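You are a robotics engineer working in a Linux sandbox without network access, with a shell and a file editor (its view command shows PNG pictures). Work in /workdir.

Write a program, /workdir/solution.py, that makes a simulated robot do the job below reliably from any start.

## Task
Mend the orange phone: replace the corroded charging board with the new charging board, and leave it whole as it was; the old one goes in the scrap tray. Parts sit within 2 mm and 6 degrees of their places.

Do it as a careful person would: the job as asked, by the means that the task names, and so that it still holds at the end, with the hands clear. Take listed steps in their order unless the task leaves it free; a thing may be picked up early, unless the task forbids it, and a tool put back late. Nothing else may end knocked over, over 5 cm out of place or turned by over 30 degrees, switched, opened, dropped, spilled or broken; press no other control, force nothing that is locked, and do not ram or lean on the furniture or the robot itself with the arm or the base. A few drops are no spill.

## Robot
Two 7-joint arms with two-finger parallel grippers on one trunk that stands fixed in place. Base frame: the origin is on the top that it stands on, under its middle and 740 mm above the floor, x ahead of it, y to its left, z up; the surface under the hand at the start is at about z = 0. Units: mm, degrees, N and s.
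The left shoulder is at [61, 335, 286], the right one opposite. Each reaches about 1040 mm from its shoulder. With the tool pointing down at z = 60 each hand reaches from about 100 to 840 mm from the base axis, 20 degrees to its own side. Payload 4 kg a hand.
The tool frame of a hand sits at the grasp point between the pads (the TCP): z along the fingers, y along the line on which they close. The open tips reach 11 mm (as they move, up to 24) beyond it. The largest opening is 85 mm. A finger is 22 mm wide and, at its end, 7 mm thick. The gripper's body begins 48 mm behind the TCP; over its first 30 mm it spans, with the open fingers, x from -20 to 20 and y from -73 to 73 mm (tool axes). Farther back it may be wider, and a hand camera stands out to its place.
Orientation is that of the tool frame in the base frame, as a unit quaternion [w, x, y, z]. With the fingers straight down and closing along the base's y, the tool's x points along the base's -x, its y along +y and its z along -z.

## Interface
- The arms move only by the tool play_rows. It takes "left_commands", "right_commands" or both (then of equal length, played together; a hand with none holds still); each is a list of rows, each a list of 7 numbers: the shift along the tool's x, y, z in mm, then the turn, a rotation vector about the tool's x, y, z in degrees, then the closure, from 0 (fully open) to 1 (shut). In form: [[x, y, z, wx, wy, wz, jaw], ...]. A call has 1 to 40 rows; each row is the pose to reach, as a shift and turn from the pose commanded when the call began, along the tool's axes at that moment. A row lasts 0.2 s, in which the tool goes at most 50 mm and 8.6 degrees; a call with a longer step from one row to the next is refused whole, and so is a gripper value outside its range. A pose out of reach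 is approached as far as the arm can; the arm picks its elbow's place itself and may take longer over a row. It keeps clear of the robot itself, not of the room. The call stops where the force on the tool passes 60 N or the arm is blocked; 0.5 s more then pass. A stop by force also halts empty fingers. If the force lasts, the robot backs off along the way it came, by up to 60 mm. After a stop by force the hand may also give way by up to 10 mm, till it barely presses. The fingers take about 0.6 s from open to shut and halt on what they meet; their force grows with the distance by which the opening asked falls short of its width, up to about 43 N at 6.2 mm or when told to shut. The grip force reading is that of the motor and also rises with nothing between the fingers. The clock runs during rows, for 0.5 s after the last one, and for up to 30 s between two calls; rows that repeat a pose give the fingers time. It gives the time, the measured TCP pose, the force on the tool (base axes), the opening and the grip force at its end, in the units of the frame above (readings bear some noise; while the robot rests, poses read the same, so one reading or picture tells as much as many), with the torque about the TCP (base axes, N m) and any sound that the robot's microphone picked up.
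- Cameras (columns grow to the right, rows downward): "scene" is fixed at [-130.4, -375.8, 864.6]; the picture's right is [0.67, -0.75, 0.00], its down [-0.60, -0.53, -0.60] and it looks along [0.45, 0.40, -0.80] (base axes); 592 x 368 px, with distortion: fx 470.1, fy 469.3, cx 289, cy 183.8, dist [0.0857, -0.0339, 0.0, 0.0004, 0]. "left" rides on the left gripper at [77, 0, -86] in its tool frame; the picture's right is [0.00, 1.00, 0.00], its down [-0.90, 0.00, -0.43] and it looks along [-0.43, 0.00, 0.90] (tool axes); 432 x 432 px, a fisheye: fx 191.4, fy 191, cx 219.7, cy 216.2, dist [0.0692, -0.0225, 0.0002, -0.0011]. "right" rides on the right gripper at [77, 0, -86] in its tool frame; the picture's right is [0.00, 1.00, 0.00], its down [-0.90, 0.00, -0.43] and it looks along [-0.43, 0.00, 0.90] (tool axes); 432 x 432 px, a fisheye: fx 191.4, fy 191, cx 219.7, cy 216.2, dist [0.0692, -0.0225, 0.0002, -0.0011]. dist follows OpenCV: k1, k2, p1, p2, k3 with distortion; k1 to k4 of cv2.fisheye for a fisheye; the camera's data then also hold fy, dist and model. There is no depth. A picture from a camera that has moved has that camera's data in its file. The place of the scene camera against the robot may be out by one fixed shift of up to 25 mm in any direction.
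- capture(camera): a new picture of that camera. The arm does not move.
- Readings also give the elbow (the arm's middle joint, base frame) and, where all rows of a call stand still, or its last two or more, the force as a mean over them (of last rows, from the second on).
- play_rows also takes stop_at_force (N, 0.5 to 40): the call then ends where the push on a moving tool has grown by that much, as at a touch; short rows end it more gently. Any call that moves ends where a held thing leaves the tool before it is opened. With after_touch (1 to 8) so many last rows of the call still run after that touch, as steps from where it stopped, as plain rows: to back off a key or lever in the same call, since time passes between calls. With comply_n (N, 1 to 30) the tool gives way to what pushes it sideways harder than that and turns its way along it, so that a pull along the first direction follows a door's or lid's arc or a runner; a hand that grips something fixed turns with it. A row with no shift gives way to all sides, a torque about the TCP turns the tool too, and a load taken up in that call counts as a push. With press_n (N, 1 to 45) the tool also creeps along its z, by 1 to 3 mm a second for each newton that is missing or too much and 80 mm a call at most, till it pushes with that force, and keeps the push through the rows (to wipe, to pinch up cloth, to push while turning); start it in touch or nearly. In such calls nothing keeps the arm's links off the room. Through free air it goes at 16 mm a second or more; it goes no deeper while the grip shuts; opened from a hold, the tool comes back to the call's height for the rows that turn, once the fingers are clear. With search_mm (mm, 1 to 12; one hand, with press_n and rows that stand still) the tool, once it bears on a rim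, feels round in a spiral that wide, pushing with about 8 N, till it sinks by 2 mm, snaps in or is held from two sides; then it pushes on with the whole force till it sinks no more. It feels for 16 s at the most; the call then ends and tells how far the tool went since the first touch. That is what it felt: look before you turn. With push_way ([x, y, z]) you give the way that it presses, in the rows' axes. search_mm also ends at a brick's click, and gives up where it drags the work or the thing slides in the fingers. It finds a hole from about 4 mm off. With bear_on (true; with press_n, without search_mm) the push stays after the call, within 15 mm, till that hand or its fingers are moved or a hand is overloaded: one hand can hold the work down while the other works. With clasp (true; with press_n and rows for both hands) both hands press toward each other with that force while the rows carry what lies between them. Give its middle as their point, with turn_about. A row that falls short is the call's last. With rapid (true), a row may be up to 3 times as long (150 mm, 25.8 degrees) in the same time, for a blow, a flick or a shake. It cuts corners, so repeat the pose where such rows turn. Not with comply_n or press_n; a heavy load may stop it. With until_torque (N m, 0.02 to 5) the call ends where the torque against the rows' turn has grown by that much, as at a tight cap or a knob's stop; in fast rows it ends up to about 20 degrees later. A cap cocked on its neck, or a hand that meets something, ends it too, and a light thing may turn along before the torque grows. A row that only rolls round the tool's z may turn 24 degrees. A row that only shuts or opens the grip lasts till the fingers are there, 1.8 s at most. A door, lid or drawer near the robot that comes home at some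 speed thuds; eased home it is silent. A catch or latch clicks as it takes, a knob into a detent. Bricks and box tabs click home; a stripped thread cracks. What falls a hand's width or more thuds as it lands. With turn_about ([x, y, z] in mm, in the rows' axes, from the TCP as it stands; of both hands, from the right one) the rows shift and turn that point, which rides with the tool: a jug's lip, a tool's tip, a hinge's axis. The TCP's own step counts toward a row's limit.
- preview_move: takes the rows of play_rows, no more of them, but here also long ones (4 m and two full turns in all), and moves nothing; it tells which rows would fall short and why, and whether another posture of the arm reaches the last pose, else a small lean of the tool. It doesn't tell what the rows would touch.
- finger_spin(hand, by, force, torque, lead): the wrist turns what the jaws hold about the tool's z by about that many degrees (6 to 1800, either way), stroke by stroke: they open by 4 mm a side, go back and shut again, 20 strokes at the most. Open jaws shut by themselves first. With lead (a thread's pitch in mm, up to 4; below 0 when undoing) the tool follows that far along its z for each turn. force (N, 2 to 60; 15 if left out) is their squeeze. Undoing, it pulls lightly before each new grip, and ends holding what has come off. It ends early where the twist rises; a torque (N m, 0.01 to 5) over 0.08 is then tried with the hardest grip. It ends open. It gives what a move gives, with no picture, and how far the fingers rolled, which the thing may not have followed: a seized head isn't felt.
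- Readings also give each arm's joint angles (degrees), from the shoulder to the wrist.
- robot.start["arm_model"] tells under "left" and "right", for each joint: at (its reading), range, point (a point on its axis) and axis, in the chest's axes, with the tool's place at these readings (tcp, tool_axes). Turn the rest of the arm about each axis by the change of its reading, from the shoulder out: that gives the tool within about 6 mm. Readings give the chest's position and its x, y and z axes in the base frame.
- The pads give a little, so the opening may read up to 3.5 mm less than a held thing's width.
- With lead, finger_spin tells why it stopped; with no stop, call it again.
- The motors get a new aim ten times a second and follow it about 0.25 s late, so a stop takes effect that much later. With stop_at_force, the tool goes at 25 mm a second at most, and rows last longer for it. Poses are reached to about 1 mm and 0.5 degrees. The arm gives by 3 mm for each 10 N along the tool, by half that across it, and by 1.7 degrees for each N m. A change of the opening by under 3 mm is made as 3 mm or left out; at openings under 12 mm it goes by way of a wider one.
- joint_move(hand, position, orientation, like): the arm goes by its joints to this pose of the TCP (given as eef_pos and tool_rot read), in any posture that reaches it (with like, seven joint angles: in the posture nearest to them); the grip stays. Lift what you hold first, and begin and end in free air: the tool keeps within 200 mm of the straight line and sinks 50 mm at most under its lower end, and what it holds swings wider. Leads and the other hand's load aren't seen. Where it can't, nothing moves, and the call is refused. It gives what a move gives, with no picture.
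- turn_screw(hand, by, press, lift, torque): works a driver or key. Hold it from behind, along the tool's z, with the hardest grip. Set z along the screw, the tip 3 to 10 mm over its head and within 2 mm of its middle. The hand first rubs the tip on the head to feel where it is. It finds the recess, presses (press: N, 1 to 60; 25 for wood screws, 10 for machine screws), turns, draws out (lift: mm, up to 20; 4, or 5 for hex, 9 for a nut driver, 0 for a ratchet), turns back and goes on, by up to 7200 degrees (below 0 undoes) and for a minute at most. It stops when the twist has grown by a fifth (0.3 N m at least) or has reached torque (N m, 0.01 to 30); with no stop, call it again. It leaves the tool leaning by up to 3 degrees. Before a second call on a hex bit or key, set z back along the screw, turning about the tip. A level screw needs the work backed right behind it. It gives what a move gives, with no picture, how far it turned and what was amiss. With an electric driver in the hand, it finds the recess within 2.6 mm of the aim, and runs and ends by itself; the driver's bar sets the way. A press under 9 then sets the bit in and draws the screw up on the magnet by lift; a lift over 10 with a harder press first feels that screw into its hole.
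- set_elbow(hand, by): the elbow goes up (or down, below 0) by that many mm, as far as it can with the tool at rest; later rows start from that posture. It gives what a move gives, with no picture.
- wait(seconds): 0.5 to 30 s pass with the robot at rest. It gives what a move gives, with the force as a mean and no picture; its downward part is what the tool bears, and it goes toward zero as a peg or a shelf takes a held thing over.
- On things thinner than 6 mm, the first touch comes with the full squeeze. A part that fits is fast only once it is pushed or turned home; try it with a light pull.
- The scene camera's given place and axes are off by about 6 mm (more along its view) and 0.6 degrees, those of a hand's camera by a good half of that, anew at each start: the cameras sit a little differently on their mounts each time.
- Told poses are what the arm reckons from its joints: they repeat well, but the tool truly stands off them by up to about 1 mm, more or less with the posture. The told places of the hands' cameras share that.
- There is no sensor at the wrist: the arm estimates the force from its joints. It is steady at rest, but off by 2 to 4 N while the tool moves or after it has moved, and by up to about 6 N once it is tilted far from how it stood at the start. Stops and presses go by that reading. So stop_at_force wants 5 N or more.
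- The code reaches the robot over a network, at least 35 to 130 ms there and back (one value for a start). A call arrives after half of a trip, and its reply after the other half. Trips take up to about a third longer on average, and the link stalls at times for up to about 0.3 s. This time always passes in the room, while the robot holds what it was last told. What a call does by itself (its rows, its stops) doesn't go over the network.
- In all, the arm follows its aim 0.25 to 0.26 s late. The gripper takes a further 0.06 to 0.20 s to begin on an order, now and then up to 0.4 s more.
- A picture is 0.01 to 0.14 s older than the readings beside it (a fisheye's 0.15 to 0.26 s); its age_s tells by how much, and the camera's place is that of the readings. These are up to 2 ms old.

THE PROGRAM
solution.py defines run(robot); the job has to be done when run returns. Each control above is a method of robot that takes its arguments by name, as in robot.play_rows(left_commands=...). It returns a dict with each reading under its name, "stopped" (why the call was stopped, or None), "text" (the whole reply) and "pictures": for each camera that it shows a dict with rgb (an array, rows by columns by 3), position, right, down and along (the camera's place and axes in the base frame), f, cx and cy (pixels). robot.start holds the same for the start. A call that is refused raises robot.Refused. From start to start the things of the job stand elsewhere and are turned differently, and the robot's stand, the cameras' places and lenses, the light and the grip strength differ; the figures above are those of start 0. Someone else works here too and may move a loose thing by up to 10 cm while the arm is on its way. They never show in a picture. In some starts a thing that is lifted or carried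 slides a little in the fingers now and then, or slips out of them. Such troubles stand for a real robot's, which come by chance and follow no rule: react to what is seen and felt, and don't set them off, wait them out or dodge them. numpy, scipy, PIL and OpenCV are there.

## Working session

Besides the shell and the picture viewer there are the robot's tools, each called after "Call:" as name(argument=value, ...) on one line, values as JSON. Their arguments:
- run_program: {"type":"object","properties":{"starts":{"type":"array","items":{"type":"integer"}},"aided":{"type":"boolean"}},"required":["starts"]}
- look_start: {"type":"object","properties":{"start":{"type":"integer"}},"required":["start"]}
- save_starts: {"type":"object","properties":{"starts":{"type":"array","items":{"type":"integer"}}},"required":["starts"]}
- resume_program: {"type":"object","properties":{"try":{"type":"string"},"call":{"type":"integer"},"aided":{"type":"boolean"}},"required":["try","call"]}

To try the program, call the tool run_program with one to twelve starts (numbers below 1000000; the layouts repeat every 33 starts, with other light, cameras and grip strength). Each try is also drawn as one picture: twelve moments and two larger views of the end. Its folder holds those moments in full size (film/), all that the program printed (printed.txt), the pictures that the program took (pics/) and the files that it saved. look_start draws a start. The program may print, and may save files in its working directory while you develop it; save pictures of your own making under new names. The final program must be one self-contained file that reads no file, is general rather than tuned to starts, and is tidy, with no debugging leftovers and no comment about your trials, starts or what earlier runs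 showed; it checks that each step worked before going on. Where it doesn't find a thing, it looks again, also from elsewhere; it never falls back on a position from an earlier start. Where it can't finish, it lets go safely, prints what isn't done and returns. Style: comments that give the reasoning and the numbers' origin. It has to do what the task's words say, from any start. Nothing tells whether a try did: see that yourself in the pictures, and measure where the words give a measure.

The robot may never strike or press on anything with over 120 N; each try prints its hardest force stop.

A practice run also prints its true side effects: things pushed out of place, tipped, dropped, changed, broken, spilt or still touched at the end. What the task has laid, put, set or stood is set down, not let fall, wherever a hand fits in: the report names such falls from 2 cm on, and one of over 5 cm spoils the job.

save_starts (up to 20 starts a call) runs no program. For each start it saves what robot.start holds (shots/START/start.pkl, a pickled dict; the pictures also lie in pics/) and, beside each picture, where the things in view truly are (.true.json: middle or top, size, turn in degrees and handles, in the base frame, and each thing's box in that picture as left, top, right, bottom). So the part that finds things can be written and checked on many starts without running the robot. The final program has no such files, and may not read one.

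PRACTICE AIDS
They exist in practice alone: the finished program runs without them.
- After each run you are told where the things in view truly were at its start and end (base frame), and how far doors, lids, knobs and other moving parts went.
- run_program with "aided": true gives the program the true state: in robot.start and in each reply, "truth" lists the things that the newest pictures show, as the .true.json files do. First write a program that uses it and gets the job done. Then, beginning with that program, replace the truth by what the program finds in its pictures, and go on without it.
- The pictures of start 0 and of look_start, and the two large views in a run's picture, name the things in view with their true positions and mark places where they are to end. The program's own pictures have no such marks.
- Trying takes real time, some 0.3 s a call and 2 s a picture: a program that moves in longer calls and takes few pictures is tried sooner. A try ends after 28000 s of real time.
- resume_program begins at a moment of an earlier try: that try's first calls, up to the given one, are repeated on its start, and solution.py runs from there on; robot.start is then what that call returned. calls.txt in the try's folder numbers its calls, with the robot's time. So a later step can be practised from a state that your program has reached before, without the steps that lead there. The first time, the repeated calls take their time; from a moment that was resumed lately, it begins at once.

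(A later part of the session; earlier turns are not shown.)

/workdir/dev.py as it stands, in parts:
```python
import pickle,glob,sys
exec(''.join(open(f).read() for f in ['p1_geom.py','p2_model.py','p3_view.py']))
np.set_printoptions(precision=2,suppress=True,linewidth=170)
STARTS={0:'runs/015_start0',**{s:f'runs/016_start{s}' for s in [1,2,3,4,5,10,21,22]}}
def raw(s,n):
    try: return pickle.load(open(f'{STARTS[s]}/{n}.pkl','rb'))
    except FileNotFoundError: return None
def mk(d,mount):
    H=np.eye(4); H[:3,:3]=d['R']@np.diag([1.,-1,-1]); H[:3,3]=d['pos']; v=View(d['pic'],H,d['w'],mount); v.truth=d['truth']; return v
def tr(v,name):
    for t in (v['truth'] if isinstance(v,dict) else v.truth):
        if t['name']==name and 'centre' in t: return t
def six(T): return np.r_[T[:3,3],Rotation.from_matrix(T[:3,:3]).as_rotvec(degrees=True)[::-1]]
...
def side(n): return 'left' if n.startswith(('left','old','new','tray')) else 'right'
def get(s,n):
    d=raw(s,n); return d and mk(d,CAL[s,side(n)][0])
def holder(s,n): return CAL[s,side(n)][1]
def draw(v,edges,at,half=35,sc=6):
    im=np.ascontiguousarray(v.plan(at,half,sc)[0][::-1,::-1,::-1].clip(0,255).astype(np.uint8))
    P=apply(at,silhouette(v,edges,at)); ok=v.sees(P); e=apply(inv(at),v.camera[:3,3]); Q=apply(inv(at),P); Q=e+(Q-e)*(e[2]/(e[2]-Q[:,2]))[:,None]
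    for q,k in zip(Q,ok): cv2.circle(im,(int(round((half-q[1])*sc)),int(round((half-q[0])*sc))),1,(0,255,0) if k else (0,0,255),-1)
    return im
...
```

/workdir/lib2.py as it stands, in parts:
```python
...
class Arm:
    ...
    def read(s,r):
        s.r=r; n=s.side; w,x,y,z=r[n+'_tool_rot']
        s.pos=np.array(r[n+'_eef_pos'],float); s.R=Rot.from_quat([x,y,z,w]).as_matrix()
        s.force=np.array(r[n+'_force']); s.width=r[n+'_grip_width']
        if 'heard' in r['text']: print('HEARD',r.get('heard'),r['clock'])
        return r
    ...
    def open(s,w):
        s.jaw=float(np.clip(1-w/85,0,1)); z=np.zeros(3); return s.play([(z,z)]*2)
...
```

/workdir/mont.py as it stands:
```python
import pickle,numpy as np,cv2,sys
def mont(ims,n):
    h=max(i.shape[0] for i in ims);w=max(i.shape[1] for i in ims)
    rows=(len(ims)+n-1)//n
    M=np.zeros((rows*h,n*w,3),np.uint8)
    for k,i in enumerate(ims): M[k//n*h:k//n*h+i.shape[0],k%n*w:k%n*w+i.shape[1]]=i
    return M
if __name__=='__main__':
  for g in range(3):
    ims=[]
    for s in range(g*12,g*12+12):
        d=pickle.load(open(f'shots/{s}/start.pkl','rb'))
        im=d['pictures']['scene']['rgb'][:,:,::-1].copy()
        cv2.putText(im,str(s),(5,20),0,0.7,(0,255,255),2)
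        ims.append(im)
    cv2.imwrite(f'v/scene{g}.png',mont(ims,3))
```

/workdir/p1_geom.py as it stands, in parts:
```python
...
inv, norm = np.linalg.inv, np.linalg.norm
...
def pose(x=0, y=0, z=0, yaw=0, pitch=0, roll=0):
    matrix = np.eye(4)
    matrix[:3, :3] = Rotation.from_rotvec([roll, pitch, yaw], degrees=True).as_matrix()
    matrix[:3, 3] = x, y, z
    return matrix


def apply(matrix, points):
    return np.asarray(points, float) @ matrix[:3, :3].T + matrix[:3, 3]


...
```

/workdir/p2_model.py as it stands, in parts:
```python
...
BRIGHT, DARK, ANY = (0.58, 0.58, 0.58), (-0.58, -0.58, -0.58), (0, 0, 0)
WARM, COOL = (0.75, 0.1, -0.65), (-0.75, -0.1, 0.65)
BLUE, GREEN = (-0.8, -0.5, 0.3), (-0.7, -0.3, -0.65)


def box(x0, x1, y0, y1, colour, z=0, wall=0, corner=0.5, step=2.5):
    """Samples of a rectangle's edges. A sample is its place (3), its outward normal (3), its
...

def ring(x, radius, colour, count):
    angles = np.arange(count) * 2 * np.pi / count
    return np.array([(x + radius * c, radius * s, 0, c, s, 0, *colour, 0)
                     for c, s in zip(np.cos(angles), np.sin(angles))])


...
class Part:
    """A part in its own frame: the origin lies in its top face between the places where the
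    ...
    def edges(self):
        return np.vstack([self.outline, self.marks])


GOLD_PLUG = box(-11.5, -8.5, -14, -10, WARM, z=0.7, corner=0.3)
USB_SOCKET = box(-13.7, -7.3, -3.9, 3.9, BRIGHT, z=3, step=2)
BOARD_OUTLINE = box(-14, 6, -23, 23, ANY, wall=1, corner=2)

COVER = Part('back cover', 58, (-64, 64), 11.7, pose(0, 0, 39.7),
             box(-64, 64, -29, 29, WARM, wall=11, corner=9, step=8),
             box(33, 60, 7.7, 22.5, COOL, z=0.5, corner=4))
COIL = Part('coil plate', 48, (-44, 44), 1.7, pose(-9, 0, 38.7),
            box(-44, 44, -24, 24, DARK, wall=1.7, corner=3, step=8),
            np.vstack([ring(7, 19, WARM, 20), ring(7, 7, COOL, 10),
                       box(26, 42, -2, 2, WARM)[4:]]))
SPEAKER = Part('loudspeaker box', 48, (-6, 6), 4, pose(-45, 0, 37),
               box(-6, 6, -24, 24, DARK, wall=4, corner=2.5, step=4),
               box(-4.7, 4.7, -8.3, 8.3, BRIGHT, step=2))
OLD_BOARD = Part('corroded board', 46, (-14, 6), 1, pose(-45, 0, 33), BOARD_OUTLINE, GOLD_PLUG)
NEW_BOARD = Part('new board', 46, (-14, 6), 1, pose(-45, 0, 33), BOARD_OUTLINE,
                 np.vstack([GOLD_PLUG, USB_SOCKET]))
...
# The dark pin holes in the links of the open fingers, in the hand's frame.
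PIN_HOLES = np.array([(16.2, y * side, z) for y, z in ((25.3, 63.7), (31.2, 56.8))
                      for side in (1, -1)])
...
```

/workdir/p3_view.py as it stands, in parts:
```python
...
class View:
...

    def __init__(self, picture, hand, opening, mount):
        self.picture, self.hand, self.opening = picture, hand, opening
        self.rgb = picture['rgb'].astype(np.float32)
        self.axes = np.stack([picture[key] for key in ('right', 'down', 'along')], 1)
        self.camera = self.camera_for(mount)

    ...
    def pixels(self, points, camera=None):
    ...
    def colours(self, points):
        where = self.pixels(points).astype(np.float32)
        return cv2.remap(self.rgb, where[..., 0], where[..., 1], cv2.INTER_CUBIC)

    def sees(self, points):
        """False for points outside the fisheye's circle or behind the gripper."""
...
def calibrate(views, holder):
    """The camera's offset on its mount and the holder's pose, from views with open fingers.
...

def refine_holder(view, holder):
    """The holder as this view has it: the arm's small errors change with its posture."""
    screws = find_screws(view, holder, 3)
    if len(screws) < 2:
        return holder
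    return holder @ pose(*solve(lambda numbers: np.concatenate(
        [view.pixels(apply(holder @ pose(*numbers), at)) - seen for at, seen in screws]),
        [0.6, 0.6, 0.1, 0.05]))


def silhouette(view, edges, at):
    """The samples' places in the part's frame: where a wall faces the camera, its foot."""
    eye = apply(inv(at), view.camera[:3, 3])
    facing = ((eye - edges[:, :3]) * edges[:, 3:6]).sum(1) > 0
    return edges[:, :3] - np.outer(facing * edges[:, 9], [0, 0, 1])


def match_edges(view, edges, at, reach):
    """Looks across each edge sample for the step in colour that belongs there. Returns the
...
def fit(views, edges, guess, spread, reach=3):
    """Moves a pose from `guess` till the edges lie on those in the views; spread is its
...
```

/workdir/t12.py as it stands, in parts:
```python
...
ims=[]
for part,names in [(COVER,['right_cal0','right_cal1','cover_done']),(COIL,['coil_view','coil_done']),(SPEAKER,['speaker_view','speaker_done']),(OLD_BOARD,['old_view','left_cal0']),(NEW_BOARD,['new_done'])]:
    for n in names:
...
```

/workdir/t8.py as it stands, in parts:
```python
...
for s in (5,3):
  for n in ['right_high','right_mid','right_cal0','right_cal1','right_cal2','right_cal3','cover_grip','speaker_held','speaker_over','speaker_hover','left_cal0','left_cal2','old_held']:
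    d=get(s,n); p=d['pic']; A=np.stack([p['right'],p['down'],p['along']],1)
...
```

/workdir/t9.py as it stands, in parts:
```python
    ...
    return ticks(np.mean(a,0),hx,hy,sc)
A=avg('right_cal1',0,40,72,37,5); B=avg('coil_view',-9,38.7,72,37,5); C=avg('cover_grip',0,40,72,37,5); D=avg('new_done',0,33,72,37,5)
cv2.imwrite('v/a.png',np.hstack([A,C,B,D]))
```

View /workdir/v/a.png

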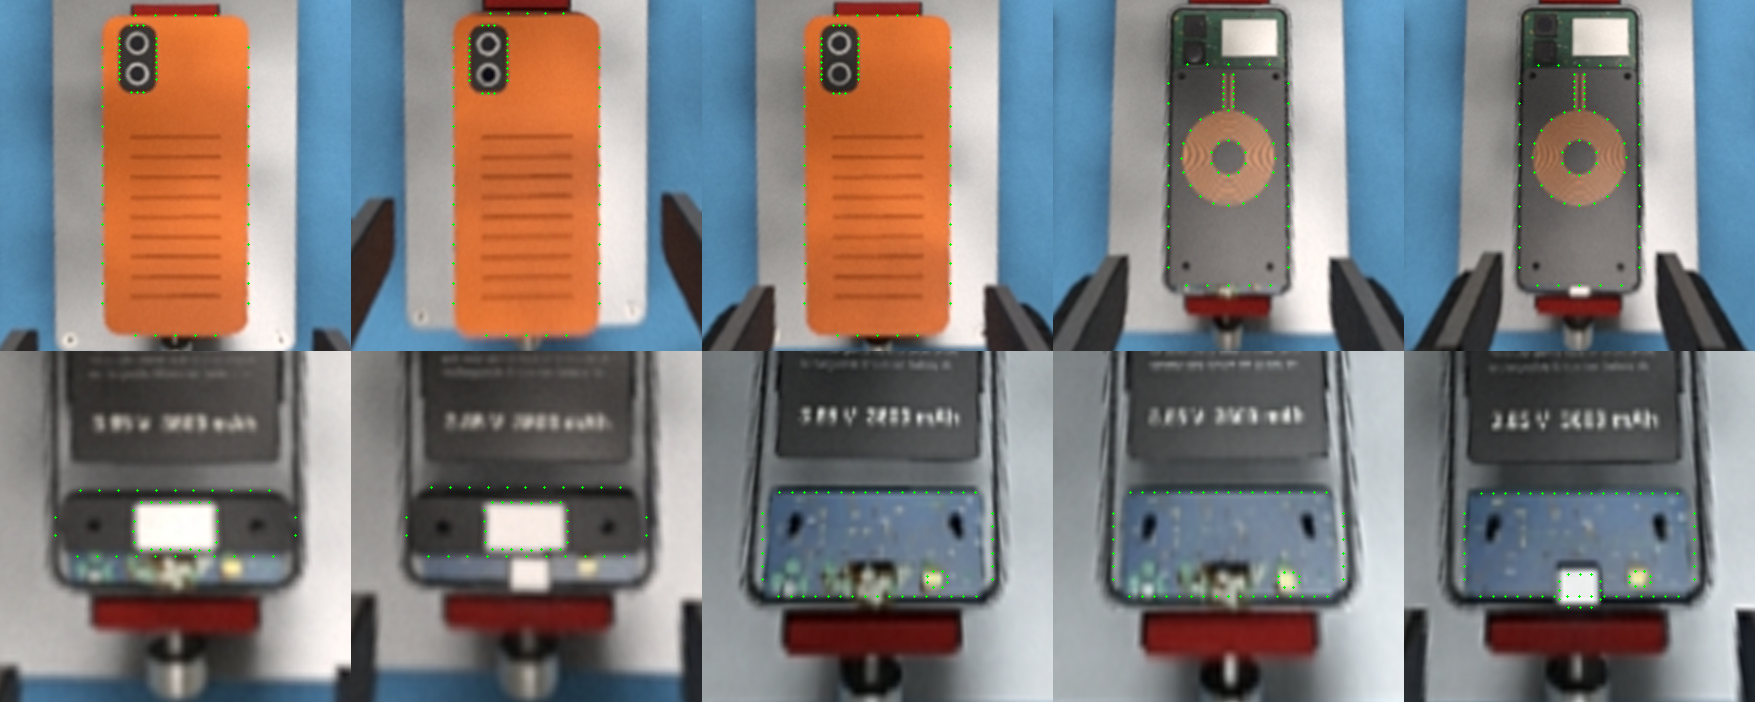

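```bash
cd /workdir && python - <<'E'
s=open('p2_model.py').read()
s=s.replace("""WARM, COOL = (0.75, 0.1, -0.65), (-0.75, -0.1, 0.65)
BLUE, GREEN = (-0.8, -0.5, 0.3), (-0.7, -0.3, -0.65)
""","""WARM, COOL = (0.7, 0, -0.7), (-0.7, 0, 0.7)
""")
s=s.replace('''def ring(x, radius, colour, count):
    angles = np.arange(count) * 2 * np.pi / count
    return np.array([(x + radius * c, radius * s, 0, c, s, 0, *colour, 0)
                     for c, s in zip(np.cos(angles), np.sin(angles))])
''','''def ring(x, y, radius, colour, count):
    angles = np.arange(count) * 2 * np.pi / count
    return np.array([(x + radius * c, y + radius * s, 0, c, s, 0, *colour, 0)
                     for c, s in zip(np.cos(angles), np.sin(angles))])


def holes(x, y):
    return np.vstack([ring(x, y * side, 1.3, DARK, 8) for side in (1, -1)])
''')
s=s.replace("""np.vstack([ring(7, 19, WARM, 20), ring(7, 7, COOL, 10),
                       box(26, 42, -2, 2, WARM)[4:]]))""","""np.vstack([ring(7, 0, 19, WARM, 20), ring(7, 0, 7, COOL, 8),
                       holes(-36, 17), holes(40.5, 20)]))""")
s=s.replace("box(-4.7, 4.7, -8.3, 8.3, BRIGHT, step=2))","np.vstack([box(-4.7, 4.7, -8.3, 8.3, BRIGHT), holes(0, 17)]))")
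s=s.replace("box(-14, 6, -23, 23, ANY, wall=1, corner=2)","box(-14, 6, -23, 23, COOL, corner=2)")
open('p2_model.py','w').write(s)
s=open('p3_view.py').read()
s=s.replace("def __init__(self, picture, hand, opening, mount):","def __init__(self, picture, hand, opening, mount, balance):")
s=s.replace("self.rgb = picture['rgb'].astype(np.float32)","self.rgb = (picture['rgb'] * balance).astype(np.float32)")
s=s.replace('''def refine_holder(''','''def white_balance(views, holder):
    """Channel gains that make the holder's bare steel a neutral grey."""
    steel = apply(holder, [[(x, y, 10) for x in range(-60, 81, 10)] for y in (-52, 52)])
    grey = np.median(np.concatenate([view.colours(steel)[view.sees(steel)] for view in views]), 0)
    return grey.mean() / grey


def refine_holder(''')
open('p3_view.py','w').write(s)
s=open('dev.py').read()
s=s.replace("def mk(d,mount):","def mk(d,mount,wb=1):").replace("d['w'],mount)","d['w'],mount,wb)").replace("mk(d,CAL[s,side(n)][0])","mk(d,CAL[s,side(n)][0],CAL[s,side(n)][2])")
open('dev.py','w').write(s)
E
cat > t11.py <<'E'
from dev import *
out={}
for s in STARTS:
    c=tr(raw(s,'right_cal0'),'phone body')['centre']
    for h in('right','left'):
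        vs=[mk(raw(s,f'{h}_{n}'),np.zeros(6)) for n in ['mid','cal0','cal1']]
        r=calibrate(vs,pose(c[0]+2,c[1]-2,0,1)); wb=white_balance(vs,r[1]); out[s,h]=(*r,wb); print(s,h,wb,end=' | ')
pickle.dump(out,open('cal.pkl','wb'))
E
python t11.py; cat > t13.py <<'E'
from dev import *
def offs(v,edges,at):
    out=np.full((len(edges),2),np.nan); P=silhouette(v,edges,at); vis=v.sees(apply(at,P))
    pts,f,n,pk=match_edges(v,edges,at,1.2)
    a=v.pixels(apply(at,pts)); b=v.pixels(apply(at,pts+edges[vis,3:6]))
    out[vis,0]=((f-a)*n).sum(1)/((b-a)*n).sum(1); out[vis,1]=pk; return out
def groups(edges):
    keys=[]
    for e in edges:
        n=e[3:5]; ax=np.abs(n).argmax(); keys.append(('xy'[ax]+'-+'[int(n[ax]>0)]))
    return np.array(keys)
def rep(label,part,edges,names):
  g=groups(edges)
  for n in names:
    O=[]
    for s in STARTS:
        v=get(s,n)
        if v is None or (s in(1,2) and part in(OLD_BOARD,NEW_BOARD)): continue
        at=refine_holder(v,holder(s,n))@part.seat
        if part is NEW_BOARD: at=fit([v],OLD_BOARD.edges,at,[1,1,.01,2,.01,.01],1.5)[0]
        O.append(offs(v,edges,at))
    O=np.array(O); r=f'{label:9}{n:13}'
    for k in sorted(set(g)):
        m=np.nanmedian(O[:,g==k,0],1); r+=f' {k} {np.nanmean(m):5.2f}±{np.nanstd(m):.2f} ({np.nanmedian(O[:,g==k,1]):3.0f})'
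    print(r)
import warnings; warnings.simplefilter('ignore')
cv=['right_cal0','right_cal1','right_cal2','cover_grip']
rep('outline',COVER,COVER.outline,cv); rep('island',COVER,COVER.marks,cv)
M=COIL.marks
for l,e in [('ring',M[:20]),('inner',M[20:28]),('h-36',M[28:36]),('h40',M[44:52])]: rep(l,COIL,e,['coil_view','coil_grip'])
M=SPEAKER.marks
for l,e in [('rect',M[:-16]),('hole',M[-16:-8])]: rep(l,SPEAKER,e,['speaker_view','speaker_grip'])
ov=['old_view','left_cal0','left_cal1','left_cal2']
rep('outline',OLD_BOARD,BOARD_OUTLINE,ov); rep('gold',OLD_BOARD,GOLD_PLUG,ov); rep('usb',NEW_BOARD,USB_SOCKET,['new_done']); rep('gold',NEW_BOARD,GOLD_PLUG,['new_done'])
E
python t13.py
```

```text
0 right [1.05 0.99 0.96] | 0 left [1.03 1.   0.97] | 1 right [0.99 1.   1.01] | 1 left [1.05 0.99 0.96] | 2 right [1.02 0.99 1.  ] | 2 left [1.01 1.   0.99] | 3 right [0.99 0.99 1.02] | 3 left [1.01 0.97 1.03] | 4 right [1.03 1.01 0.97] | 4 left [1.05 1.01 0.95] | 5 right [1.01 0.99 0.99] | 5 left [1.03 1.   0.98] | 10 right [1.01 0.98 1.01] | 10 left [1.01 0.99 1.01] | 21 right [1.01 0.99 1.  ] | 21 left [1. 1. 1.] | 22 right [0.98 1.   1.02] | 22 left [1.03 0.99 0.98] | outline  right_cal0    x+  0.20±0.08 ( 22) x-  0.45±0.17 ( 27) y+  0.05±0.06 ( 41) y-  0.07±0.07 ( 43)
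outline  right_cal1    x+ -0.86±0.19 ( 29) x-  0.63±0.24 ( 31) y+  0.04±0.08 ( 37) y- -0.00±0.06 ( 37)
outline  right_cal2    x+  0.23±0.05 ( 21) x-  0.61±0.12 ( 29) y+ -0.10±0.09 ( 42) y-  0.07±0.09 ( 35)
outline  cover_grip    x+ -0.93±0.22 ( 31) x-   nan±nan (nan) y+  0.13±0.09 ( 41) y-  0.06±0.08 ( 41)
island   right_cal0    x+  0.51±0.15 ( 49) x- -0.73±0.09 ( 42) y+ -0.07±0.07 ( 47) y-  0.05±0.06 ( 48)
island   right_cal1    x+  0.10±0.10 ( 42) x- -0.27±0.11 ( 40) y+ -0.03±0.08 ( 43) y- -0.01±0.06 ( 43)
island   right_cal2    x+  0.56±0.09 ( 50) x- -0.74±0.07 ( 42) y+ -0.25±0.12 ( 48) y-  0.16±0.12 ( 43)
island   cover_grip    x+  0.18±0.14 ( 48) x- -0.19±0.11 ( 42) y+  0.06±0.09 ( 49) y- -0.01±0.08 ( 51)
ring     coil_view     x+  0.22±0.11 ( 18) x- -0.12±0.17 ( 15) y+  0.11±0.09 ( 20) y-  0.02±0.09 ( 18)
ring     coil_grip     x+  0.07±0.09 ( 15) x-  0.11±0.13 (  9) y+  0.08±0.36 ( 12) y-  0.13±0.33 ( 11)
inner    coil_view     x+  0.06±0.13 ( 19) x- -0.26±0.17 ( 17) y+ -0.22±0.14 ( 19) y- -0.13±0.12 ( 19)
inner    coil_grip     x+ -0.04±0.16 ( 12) x-  0.01±0.18 (  9) y+ -0.13±0.32 ( 11) y- -0.02±0.38 ( 12)
h-36     coil_view     x+  0.25±0.22 ( 52) x- -0.26±0.23 ( 52) y+ -0.03±0.17 ( 50) y-  0.05±0.12 ( 56)
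h-36     coil_grip     x+  0.07±0.19 ( 39) x-  0.08±0.14 ( 39) y+  0.14±0.40 ( 41) y- -0.06±0.30 ( 44)
h40      coil_view     x+  0.06±0.16 ( 40) x- -0.06±0.13 ( 42) y+ -0.06±0.14 ( 39) y- -0.05±0.16 ( 42)
h40      coil_grip     x+  0.05±0.15 ( 43) x-  0.12±0.16 ( 37) y+  0.07±0.33 ( 40) y-  0.08±0.33 ( 42)
rect     speaker_view  x+  0.34±0.12 (162) x- -0.09±0.25 (167) y+  0.11±0.13 (168) y- -0.02±0.12 (157)
rect     speaker_grip  x+  0.31±0.21 (174) x-  0.31±0.21 (166) y+  0.09±0.38 (184) y- -0.00±0.48 (191)
hole     speaker_view  x+  0.15±0.20 ( 31) x- -0.29±0.32 ( 33) y+ -0.02±0.19 ( 28) y-  0.04±0.18 ( 31)
hole     speaker_grip  x+ -0.01±0.19 ( 33) x- -0.18±0.19 ( 35) y+  0.02±0.36 ( 34) y- -0.14±0.28 ( 38)
outline  old_view      x+ -0.04±0.22 ( 12) x-  1.20±0.26 (  9) y+ -0.08±0.29 ( 13) y- -0.34±0.33 ( 11)
outline  left_cal0     x+ -0.02±0.19 (  8) x-  1.46±0.08 ( 13) y+ -0.16±0.29 ( 11) y- -0.16±0.32 (  8)
outline  left_cal1     x+  0.26±0.29 (  8) x-  0.55±0.29 ( 18) y+ -0.20±0.36 ( 12) y- -0.23±0.32 ( 11)
outline  left_cal2     x+ -0.02±0.15 (  8) x-  1.41±0.05 ( 14) y+ -0.18±0.30 ( 10) y- -0.36±0.31 ( 11)
gold     old_view      x+  0.18±0.15 ( 26) x-  0.16±0.18 ( 19) y+  0.10±0.31 ( 28) y- -0.12±0.28 ( 27)
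gold     left_cal0     x+  0.02±0.14 ( 20) x-  0.50±0.20 ( 17) y+ -0.03±0.37 ( 24) y- -0.01±0.31 ( 22)
gold     left_cal1     x+  0.17±0.10 ( 17) x- -0.09±0.27 (  1) y+ -0.04±0.36 ( 22) y- -0.00±0.31 ( 25)
gold     left_cal2     x+  0.01±0.07 ( 24) x-  0.38±0.12 ( 20) y+ -0.03±0.28 ( 26) y- -0.07±0.28 ( 27)
usb      new_done      x+  0.06±0.11 (191) x- -0.16±0.24 (181) y+ -0.13±0.13 (153) y- -0.16±0.12 (159)
gold     new_done      x+  0.17±0.14 ( 25) x-  0.01±0.14 ( 22) y+ -0.09±0.16 ( 27) y- -0.05±0.12 ( 26)
```

```bash
cd /workdir && python - <<'E'
s=open('p2_model.py').read()
s=s.replace("""COVER = Part('back cover', 58, (-64, 64), 11.7, pose(0, 0, 39.7),
             box(-64, 64, -29, 29, WARM, wall=11, corner=9, step=8),
             box(33, 60, 7.7, 22.5, COOL, z=0.5, corner=4))""","""COVER = Part('back cover', 58, (-64, 64), 12, pose(0, 0, 40),
             box(-64.2, 64.2, -29, 29, WARM, wall=6, corner=9, step=8),
             box(33.5, 60.5, 7.7, 22.5, COOL, z=1.2, corner=4))""")
s=s.replace("box(-4.7, 4.7, -8.3, 8.3, BRIGHT)","box(-4.9, 4.9, -8.35, 8.35, BRIGHT)").replace("box(-13.7, -7.3, -3.9, 3.9","box(-13.6, -7.25, -3.8, 3.8").replace("box(-11.5, -8.5,","box(-11.6, -8.4,")
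open('p2_model.py','w').write(s)
E
cat > t14.py <<'E'
from dev import *
seq={COVER:[('cover_grip',40),'cover_held','cover_over',('cover2_grip',12),'cover2_held','cover_hover','cover_in'],
COIL:[('coil_grip',38.7),'coil_held','coil_over',('coil2_grip',14.7),'coil2_held','coil_hover','coil_in'],
SPEAKER:[('speaker_grip',37),'speaker_held','speaker_over',('speaker2_grip',17),'speaker2_held','speaker_hover','speaker_in'],
NEW_BOARD:[('new_grip',14),'new_held','new_hover','new_in']}
for part,names in seq.items():
    print(part.name,' x y z pitch score')
    for s in STARTS:
        line=f'{s:2}'
        for n in names:
            if type(n)is tuple:
                n,z=n; v=get(s,n)
                if v is None: break
                g=pose(0,0,z-v.hand[2,3]); line+=' ||'
            v=get(s,n)
            e=part.edges if part in(COVER,NEW_BOARD) else part.marks
            at,sc=fit([v],e,v.hand@g,[3,.5,3,1,3,.5],4); q=six(inv(v.hand@g)@at)
            line+=' %4.1f %4.1f %4.1f %2.0f %2d|'%(q[0],q[1],q[2],q[4],min(99,sc*100))
        print(line)
E
python t14.py
```

```text
back cover  x y z pitch score
 0 ||  0.0  0.3 -0.3  0 99|  0.0  0.3 -0.1  0 97|  0.1  0.2  0.8  0 93| ||  0.1  0.2  0.5  0 91|  0.2  0.3  0.2  0 99|  0.1  0.3 -4.3  0 99|  0.0  0.3 -4.3  0 99|
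 1 || -0.1  0.2  0.0  0 93|  0.3  0.1  0.2 -0 91| -0.2  0.1  0.5  0 84|
 2 || -0.5  0.3 -0.1  0 95| -0.4  0.3  0.0  1 99| -0.5  0.3  0.4  0 95| || -0.4  0.3  0.3  0 91| -0.1  0.3 -0.0  0 99| -0.4  0.3 -0.2  0 99| -0.5  0.3 -0.2  0 99|
 3 || -0.6  0.2 -0.5  0 99|  0.0  0.1 -0.3  0 93| -0.1  0.1  0.3  0 99| || -1.1  0.2  0.1  0 93| -0.7  0.2 -0.6 -0 99| -0.7  0.1 -0.6 -0 93| -1.0  0.2 -0.7  0 99|
 4 ||  0.1  0.2 -0.3  0 95|  0.5  0.2 -0.3  0 99|  0.2  0.1  0.8  0 93| || -0.6  0.2  0.4  1 90| -0.1  0.2 -0.4  0 95| -0.2  0.2 -0.9  0 99| -0.6  0.2 -0.8  0 93|
 5 || -0.6  0.2  0.2  1 99| -0.6  0.2  0.2  1 99| -0.6  0.1  0.5  1 99| || -1.0  0.1  0.4  1 90| -0.9  0.2 -0.1  0 99| -1.0  0.2 -0.1  1 99| -1.0  0.2 -0.1  1 99|
10 || -0.3  0.1 -0.5  0 99| -0.1  0.0 -0.7  0 99| -0.0  0.0  1.0  1 93| || -0.9  0.0  0.7  0 93| -0.6  0.1  0.0 -0 99| -0.5  0.0 -0.9 -1 99| -0.9  0.1 -0.9 -0 99|
21 || -0.2  0.1  0.3  0 89|  0.0  0.1  0.4  1 99| -0.0  0.1  0.9  0 99| || -0.0  0.0  0.7  1 99|  0.0  0.1  0.3  0 99| -0.1  0.1  0.2  1 99| -0.2  0.1  0.1  1 97|
22 || -0.4  0.3 -0.5  0 95| -0.2  0.3 -0.5 -0 99| -0.4  0.3  0.4  0 93| ||  0.2  0.3  1.1  1 88|  0.5  0.3  0.7  1 99|  0.3  0.3  0.2  0 99|  0.2  0.3  0.3  0 95|
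coil plate  x y z pitch score
 0 || -0.1  0.2  0.0 -0 95| -0.2  0.2  0.0  0 85| -0.2  0.2 -0.0  1 73| ||  0.1  0.3  0.8  1 68|  2.7  0.6  4.4 -1 58|  0.2  0.3  0.6  0 93|  0.1  0.2  0.6 -0 98|
 1 ||  0.5  0.1  0.3 -0 99| -0.0  0.3 -0.3  1 85| -0.1  0.2 -0.3  1 76|
 2 || -0.1  0.3  0.0 -0 99|  0.0  0.2  0.3  0 75| -0.2  0.3 -0.0  1 71| || -0.1  0.3  0.4  0 73|  1.1 -0.0  2.0 -1 65|  0.4  0.3  0.8 -0 76| -0.1  0.2  0.2  0 99|
 3 ||  0.2  0.2  0.3 -0 96|  0.4  0.1  0.7 -1 83|  3.3 -0.3  4.3 -1 58| ||  1.6  0.0  2.3 -0 55|  1.5  0.0  2.1 -1 66|  0.1  0.2 -0.1  1 81|  0.1  0.2  0.0 -0 98|
 4 ||  0.1  0.2  0.1  0 99|  0.1  0.2  0.4  1 76|  4.8 -0.2  6.4 -8 41| ||  1.5 -0.1  2.4  0 61|  2.4 -0.3  3.4 -0 55| -0.0  0.1  0.0  1 86|  0.3  0.1  0.5 -0 98|
 5 || -0.2  0.2  0.3  0 98| -0.1  0.2  0.5  1 71|  0.0  0.2  0.6  0 68| || -0.5  0.1 -0.0  1 68|  2.2  0.7  3.8 -1 51| -0.4  0.2 -0.0  1 90| -0.2  0.2  0.2  0 99|
10 || -0.2 -0.0  0.0  0 99| -0.3 -0.0  0.2  1 76|  0.7  0.0  1.6 -0 66| ||  0.6  0.0  1.4 -0 75|  3.1 -0.3  4.7 -2 56| -0.2  0.0 -0.3  1 83|  0.2  0.0  0.5  0 98|
21 ||  0.1  0.0  0.2 -0 98|  0.4  0.1  0.8 -0 83| -0.2 -0.0  0.1  0 71| ||  0.3  0.0  0.5  1 70|  0.8  0.0  1.0  0 73|  0.3  0.1  0.3  1 90|  0.4  0.0  0.4  0 98|
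22 ||  0.0  0.3  0.1 -0 98|  2.0  0.4  3.4 -2 51|  0.3  0.2  0.8  1 71| ||  0.2  0.2  0.9  1 71|  0.4  0.3  0.9  0 73|  0.1  0.3  0.2  0 85|  0.0  0.3  0.3 -0 99|
loudspeaker box  x y z pitch score
 0 ||  0.1  0.2 -0.4 -1 99|  0.1  0.2 -0.3 -1 99|  0.7  0.3  0.5 -3 94| ||  0.3  0.2 -0.4 -3 91|  0.4  0.3 -0.2 -3 97|  0.8  0.2 -0.8 -1 94|  0.6  0.2 -1.2  0 99|
 1 || -0.2  0.2 -0.1 -3 99| -0.3  0.2 -0.3 -3 99| -0.4  0.1 -0.4 -2 99|
 2 || -0.0  0.3 -0.2  2 99| -0.1  0.3 -0.2  1 99| -0.1  0.3 -0.2 -2 99| ||  0.0  0.2  0.0 -2 99|  0.1  0.3  0.1 -2 99|  0.1  0.3  0.0  1 99|  0.1  0.3  0.2  4 91|
 3 ||  0.1  0.1  0.4  4 99|  0.1  0.1  0.5  3 97| -0.5  0.1 -0.3  1 99| || -1.0  0.2 -0.2 -3 99| -1.0  0.1 -0.1 -3 99| -0.8  0.1  0.2 -2 99| -0.3  0.2  0.8 -3 99|
 4 || -0.0  0.2 -0.4  5 99| -0.0  0.2 -0.2  5 99|  0.1  0.1 -0.0 -2 99| ||  0.4  0.2 -0.0 -2 88|  0.6  0.2  0.2 -1 88|  0.5  0.2  0.3  2 97|  0.4  0.2  0.1  1 99|
 5 ||  0.1  0.2  0.6  0 99| -0.2  0.2  0.2 -1 97| -0.4  0.1 -0.1 -2 99| || -0.3  0.1  0.3 -1 91| -0.3  0.1  0.2 -2 97| -0.3  0.2  0.4 -0 99| -0.0  0.2  0.6 -2 99|
10 ||  0.2 -0.1  1.1  1 99|  0.0 -0.0  1.0  2 99| -0.1 -0.1  0.6 -2 91| ||  0.4  0.0  1.6 -0 97| -0.1 -0.0  0.8  0 97|  0.4  0.0  1.6  1 99|  1.0 -0.1  2.4  1 99|
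21 || -0.3  0.1 -0.3 -0 99| -0.3  0.0 -0.2 -0 99| -0.2  0.1 -0.3 -2 99| || -0.2  0.0  0.1 -2 94| -0.2  0.0  0.1 -2 97| -0.2  0.0  0.2 -0 99| -0.2  0.1  0.2 -0 99|
22 ||  0.1  0.2  0.4  2 99| -0.1  0.2  0.2  4 99| -0.3  0.2 -0.2 -1 91| || -0.5  0.2 -0.2 -4 91| -0.3  0.2  0.0 -5 91| -0.3  0.2  0.3 -2 99|  0.1  0.2  0.6 -4 99|
new board  x y z pitch score
 0 ||  0.1  0.3  1.8 -2 79| -0.1  0.2  1.6 -0 68| -0.4  0.2  1.2  0 37| -0.6  0.2  0.7  2 59|
 1
 2 ||  1.9 -0.3  0.8  2 14| -3.3 -0.6  3.3  0 33|  0.9 -0.3 -1.1 -11 30|  0.6  0.2  0.8  5 33|
 3 || -0.6  0.3  1.4 -2 85| -0.6  0.3  1.6 -2 66| -1.4  0.1  0.6 -2 42| -2.1  0.2 -0.3  2 64|
 4 ||  0.1  0.1  0.7  1 83|  0.4  0.1  1.0  2 66|  0.2  0.1  1.2 -1 53| -0.0  0.2  0.7  3 61|
 5 ||  1.0  0.3  0.8  0 75|  0.6  0.5  0.5  3 68|  0.5  0.4  1.0 -4 55| -0.0  0.3 -0.1  9 46|
10 || -1.5  0.1 -0.6  1 75| -2.1  0.2 -1.3  2 68| -1.6  0.1 -0.6  0 40| -1.9  0.2 -1.2  3 59|
21 || -0.4  0.1  0.0 -0 90|  0.6  0.4  2.6 15 62|  0.2  0.2  0.9 -3 72| -1.2  0.2 -1.0  3 66|
22 ||  0.9  0.4  0.1 -1 85|  1.1  0.4  0.2  1 68| -0.6 -0.0 -1.9 -0 57|  0.4  0.3 -0.7 14 46|
```

```bash
cd /workdir && cat > t15.py <<'E'
from dev import *
ims=[]
for s,n,g0,z in [(0,'coil2_held','coil2_grip',14.7),(4,'coil_over','coil_grip',38.7),(22,'coil_held','coil_grip',38.7),(0,'coil_hover','coil2_grip',14.7),(10,'coil_hover','coil2_grip',14.7)]:
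    g=pose(0,0,z-get(s,g0).hand[2,3]); v=get(s,n); ims.append(draw(v,COIL.edges,v.hand@g,50,3.2))
for n in ['new_held','new_hover']:
  for s in (0,3,5,10,21):
    g=pose(0,0,14-get(s,'new_grip').hand[2,3]); v=get(s,n); ims.append(draw(v,NEW_BOARD.edges,v.hand@g,29,5.5)[70:270])
cv2.imwrite('v/a.png',np.vstack([np.hstack(ims[:5]),np.hstack(ims[5:10]),np.hstack(ims[10:])]))
E
python t15.py
```

```text
(no output)
```

View /workdir/v/a.png

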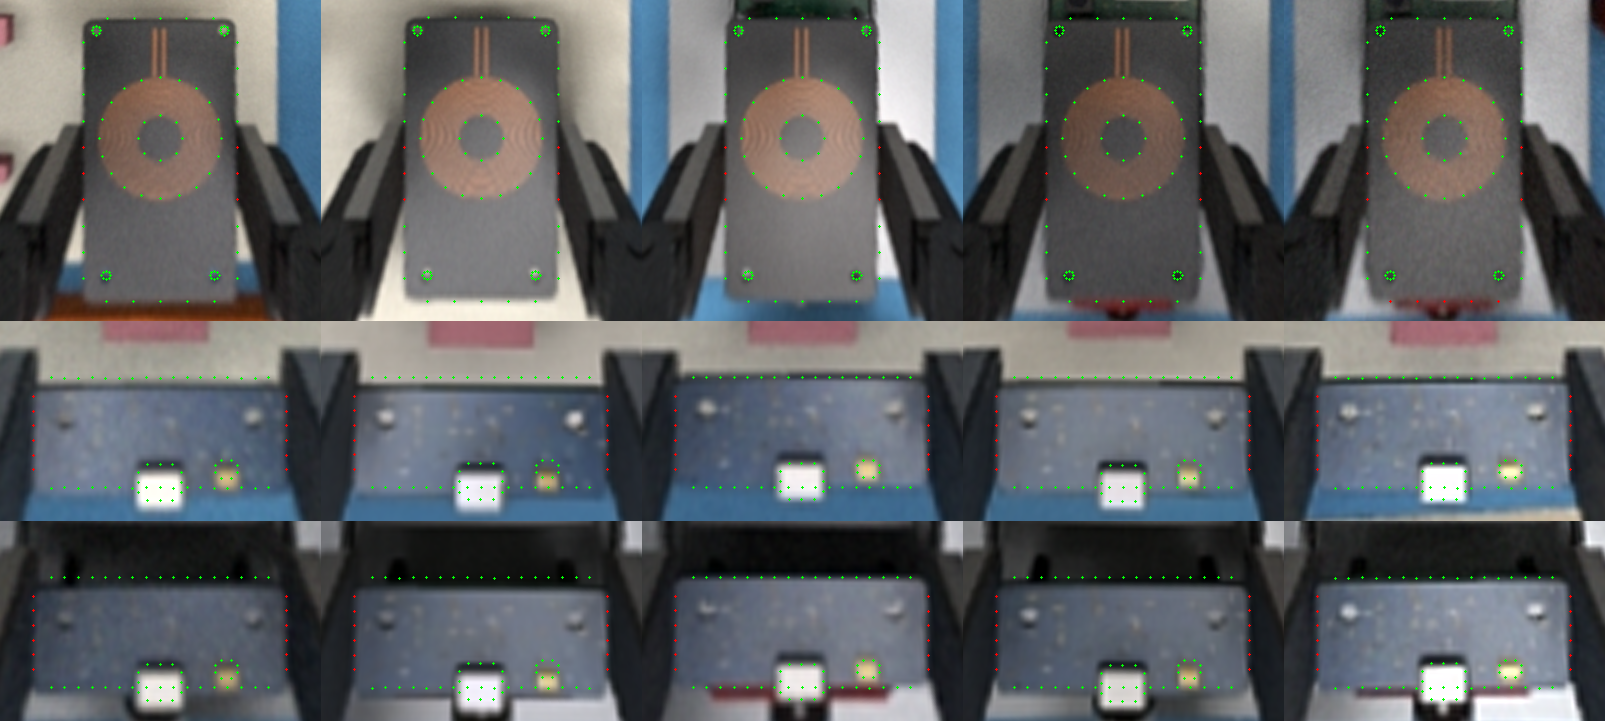

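```bash
cd /workdir && python - <<'E'
s=open('p2_model.py').read()
s=s.replace("""def holes(x, y):
    return np.vstack([ring(x, y * side, 1.3, DARK, 8)""","""def holes(x, y, colour):
    return np.vstack([ring(x, y * side, 1.3, colour, 6)""")
s=s.replace("holes(-36, 17), holes(40.5, 20)","holes(-36, 17, ANY), holes(40.5, 20, ANY)").replace("holes(0, 17)","holes(0, 17, DARK)")
s=s.replace("(16.2, y * side, z)","(16.2, y * side - 0.17, z)")
open('p2_model.py','w').write(s)
E
python t11.py >/dev/null; cat > t16.py <<'E'
exec(open('t13.py').read().split('def rep')[0])
import warnings; warnings.simplefilter('ignore')
HO=holes(0,17,DARK)
for n in ['new_view','new_far','new_grip']:
  res={}
  for s in STARTS:
    v=get(s,n)
    if v is None or s==2: continue
    t=tr(v,'new charging board'); g=pose(*t['centre'][:2],14,t['yaw']+90)@pose(4)
    at,sc=fit([v],np.vstack([HO,HO,NEW_BOARD.edges]),g,[3,3,.01,5,.01,.01])
    for l,e in [('outline',BOARD_OUTLINE),('gold',GOLD_PLUG),('usb',USB_SOCKET),('hole',HO[:6]),('hole2',HO[6:])]: res.setdefault(l,(e,[]))[1].append(offs(v,e,at))
    if n=='new_view':
        a2,s2=fit([v,get(s,'new_far')],NEW_BOARD.edges,g,[3,3,5,5,5,5]); print(s,six(inv(g)@at),round(sc,2),six(inv(at)@a2))
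  for l,(e,O) in res.items():
    O=np.array(O); g=groups(e); r=f'{l:9}{n:13}'
    for k in sorted(set(g)):
        m=np.nanmedian(O[:,g==k,0],1); r+=f' {k} {np.nanmean(m):5.2f}±{np.nanstd(m):.2f} ({np.nanmedian(O[:,g==k,1]):3.0f})'
    print(r)
E
python t16.py; python t14.py | sed -n 11,20p
```

```text
0 [-0.39 -0.01 -0.    0.   -0.   -0.  ] 0.94 [-0.36  0.03 -0.96  0.27 -0.06 -0.46]
3 [-1.42  0.09 -0.   -0.29 -0.   -0.  ] 0.96 [-0.45  0.04 -1.13  0.15  0.02 -0.47]
4 [-0.2   0.35  0.    0.78  0.    0.  ] 0.97 [-0.3  -0.17 -1.14 -0.23  2.75  0.17]
5 [ 0.03 -0.06 -0.   -0.22 -0.   -0.  ] 0.94 [-0.3   0.22 -0.69  0.72 -0.4  -1.84]
10 [-0.41  0.75 -0.   -0.44 -0.   -0.  ] 0.94 [ 0.48 -0.67  1.3  -2.3  -2.15  4.43]
21 [-0.3  -0.3   0.    0.59 -0.   -0.  ] 0.94 [-0.23  0.14 -0.57  0.24  0.03 -0.68]
22 [ 0.68  0.49 -0.   -0.38 -0.    0.  ] 0.97 [ 0.11  0.07  0.21 -0.36 -0.37  0.77]
outline  new_view      x+ -0.00±0.07 ( 17) x- -0.13±0.07 ( 12) y+ -0.12±0.06 ( 19) y- -0.17±0.09 ( 19)
gold     new_view      x+ -0.07±0.19 ( 28) x- -0.07±0.16 ( 24) y+ -0.15±0.11 ( 28) y- -0.03±0.18 ( 28)
usb      new_view      x+ -0.26±0.08 (173) x- -0.13±0.19 ( 95) y+ -0.04±0.16 (137) y- -0.09±0.20 (123)
hole     new_view      x+ -0.06±0.11 ( 80) x-  0.11±0.14 ( 94) y+  0.11±0.10 ( 91) y-  0.00±0.09 ( 90)
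hole2    new_view      x+ -0.02±0.10 ( 86) x- -0.05±0.16 ( 93) y+ -0.06±0.04 ( 96) y-  0.06±0.07 (102)
outline  new_far       x+  0.15±0.16 (  9) x-  0.11±0.08 (  8) y+ -0.04±0.09 ( 11) y- -0.08±0.17 ( 12)
gold     new_far       x+  0.21±0.11 ( 14) x-  0.39±0.45 (  6) y+  0.05±0.17 ( 14) y-  0.19±0.20 ( 16)
usb      new_far       x+ -0.22±0.19 (131) x- -0.33±0.20 ( 37) y+ -0.01±0.22 ( 80) y-  0.01±0.19 ( 84)
hole     new_far       x+  0.10±0.31 ( 48) x-  0.45±0.31 ( 44) y+  0.21±0.40 ( 45) y-  0.09±0.14 ( 41)
hole2    new_far       x+ -0.16±0.13 ( 64) x-  0.33±0.19 ( 62) y+  0.13±0.17 ( 63) y-  0.04±0.10 ( 67)
outline  new_grip      x+  0.10±0.14 (  9) x- -0.08±0.11 ( 10) y+   nan±nan (nan) y-   nan±nan (nan)
gold     new_grip      x+ -0.05±0.15 ( 25) x-  0.02±0.11 ( 19) y+ -0.22±0.14 ( 30) y- -0.02±0.17 ( 30)
usb      new_grip      x+ -0.06±0.14 (170) x- -0.24±0.21 ( 72) y+  0.05±0.14 (125) y- -0.07±0.08 (137)
hole     new_grip      x+ -0.16±0.09 ( 56) x-  0.30±0.16 ( 91) y+  0.11±0.13 ( 62) y- -0.03±0.11 ( 78)
hole2    new_grip      x+ -0.15±0.15 ( 83) x-  0.14±0.16 ( 88) y+ -0.06±0.08 (102) y-  0.07±0.10 ( 87)
coil plate  x y z pitch score
 0 || -0.1  0.2  0.0 -0 94| -0.2  0.2 -0.0  1 94|  0.1  0.2  0.2 -0 82| ||  0.4  0.3  0.8  1 82|  0.1  0.2  0.6  1 99|  0.2  0.3  0.5  0 92|  0.1  0.2  0.6 -0 98|
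 1 ||  0.5  0.1  0.3 -0 99|  0.8  0.2  0.8  0 90|  0.5  0.1  0.3 -0 80|
 2 || -0.0  0.3  0.1 -0 99|  0.1  0.3  0.3  0 90| -0.2  0.3 -0.1  1 94| || -0.1  0.3  0.2  1 96| -0.1  0.2  0.1  1 99| -0.2  0.2  0.0  0 92| -0.1  0.2  0.3  0 98|
 3 ||  0.2  0.2  0.3 -0 96|  0.6  0.2  0.9 -1 80| -0.0  0.2  0.1  1 90| ||  0.5  0.1  0.1 -1 86|  0.2  0.2  0.1  1 99|  0.2  0.2  0.0  1 90|  0.1  0.2  0.0 -0 98|
 4 ||  0.2  0.2  0.1  0 99|  0.9 -0.1  1.2 -1 82|  0.0  0.2  0.2  2 90| ||  0.3  0.2  0.6  1 98|  0.3  0.2  0.4  1 94| -0.0  0.2 -0.1  1 88|  0.3  0.2  0.5 -0 98|
 5 || -0.1  0.2  0.3  0 98| -0.0  0.2  0.4 -1 90| -0.2  0.2  0.1  1 82| ||  0.2  0.2  0.7 -0 82| -0.2  0.2  0.2  1 96| -0.4  0.2 -0.1  1 92| -0.2  0.2  0.2  0 99|
10 || -0.2  0.0  0.1  0 99|  0.1  0.0  0.5 -0 90| -0.2 -0.0  0.1  1 80| ||  1.2  0.0  2.0 -0 84|  0.5  0.1  0.8  1 98| -0.0 -0.0  0.2  1 90|  0.3  0.0  0.6 -0 98|
21 ||  0.1  0.0  0.3 -0 98|  0.3  0.1  0.7  0 86| -0.0  0.0  0.1  1 94| ||  0.5  0.0  0.7  1 92|  0.5  0.1  0.5  1 99|  0.4  0.1  0.6  0 96|  0.4  0.0  0.5  0 98|
22 ||  0.0  0.3  0.2 -0 98|  0.0  0.2  0.1  1 75| -0.1  0.3  0.0  1 94| ||  0.3  0.3  0.9 -0 82| -0.1  0.2  0.1  1 99|  0.0  0.3  0.2 -0 86|  0.0  0.3  0.3 -0 99|Traceback (most recent call last):
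  File "/workdir/t11.py", line 7, in <module>
    r=calibrate(vs,pose(c[0]+2,c[1]-2,0,1)); wb=white_balance(vs,r[1]); out[s,h]=(*r,wb); print(s,h,wb,end=' | ')
                                                                 ~^^^
TypeError: 'NoneType' object is not subscriptable
```

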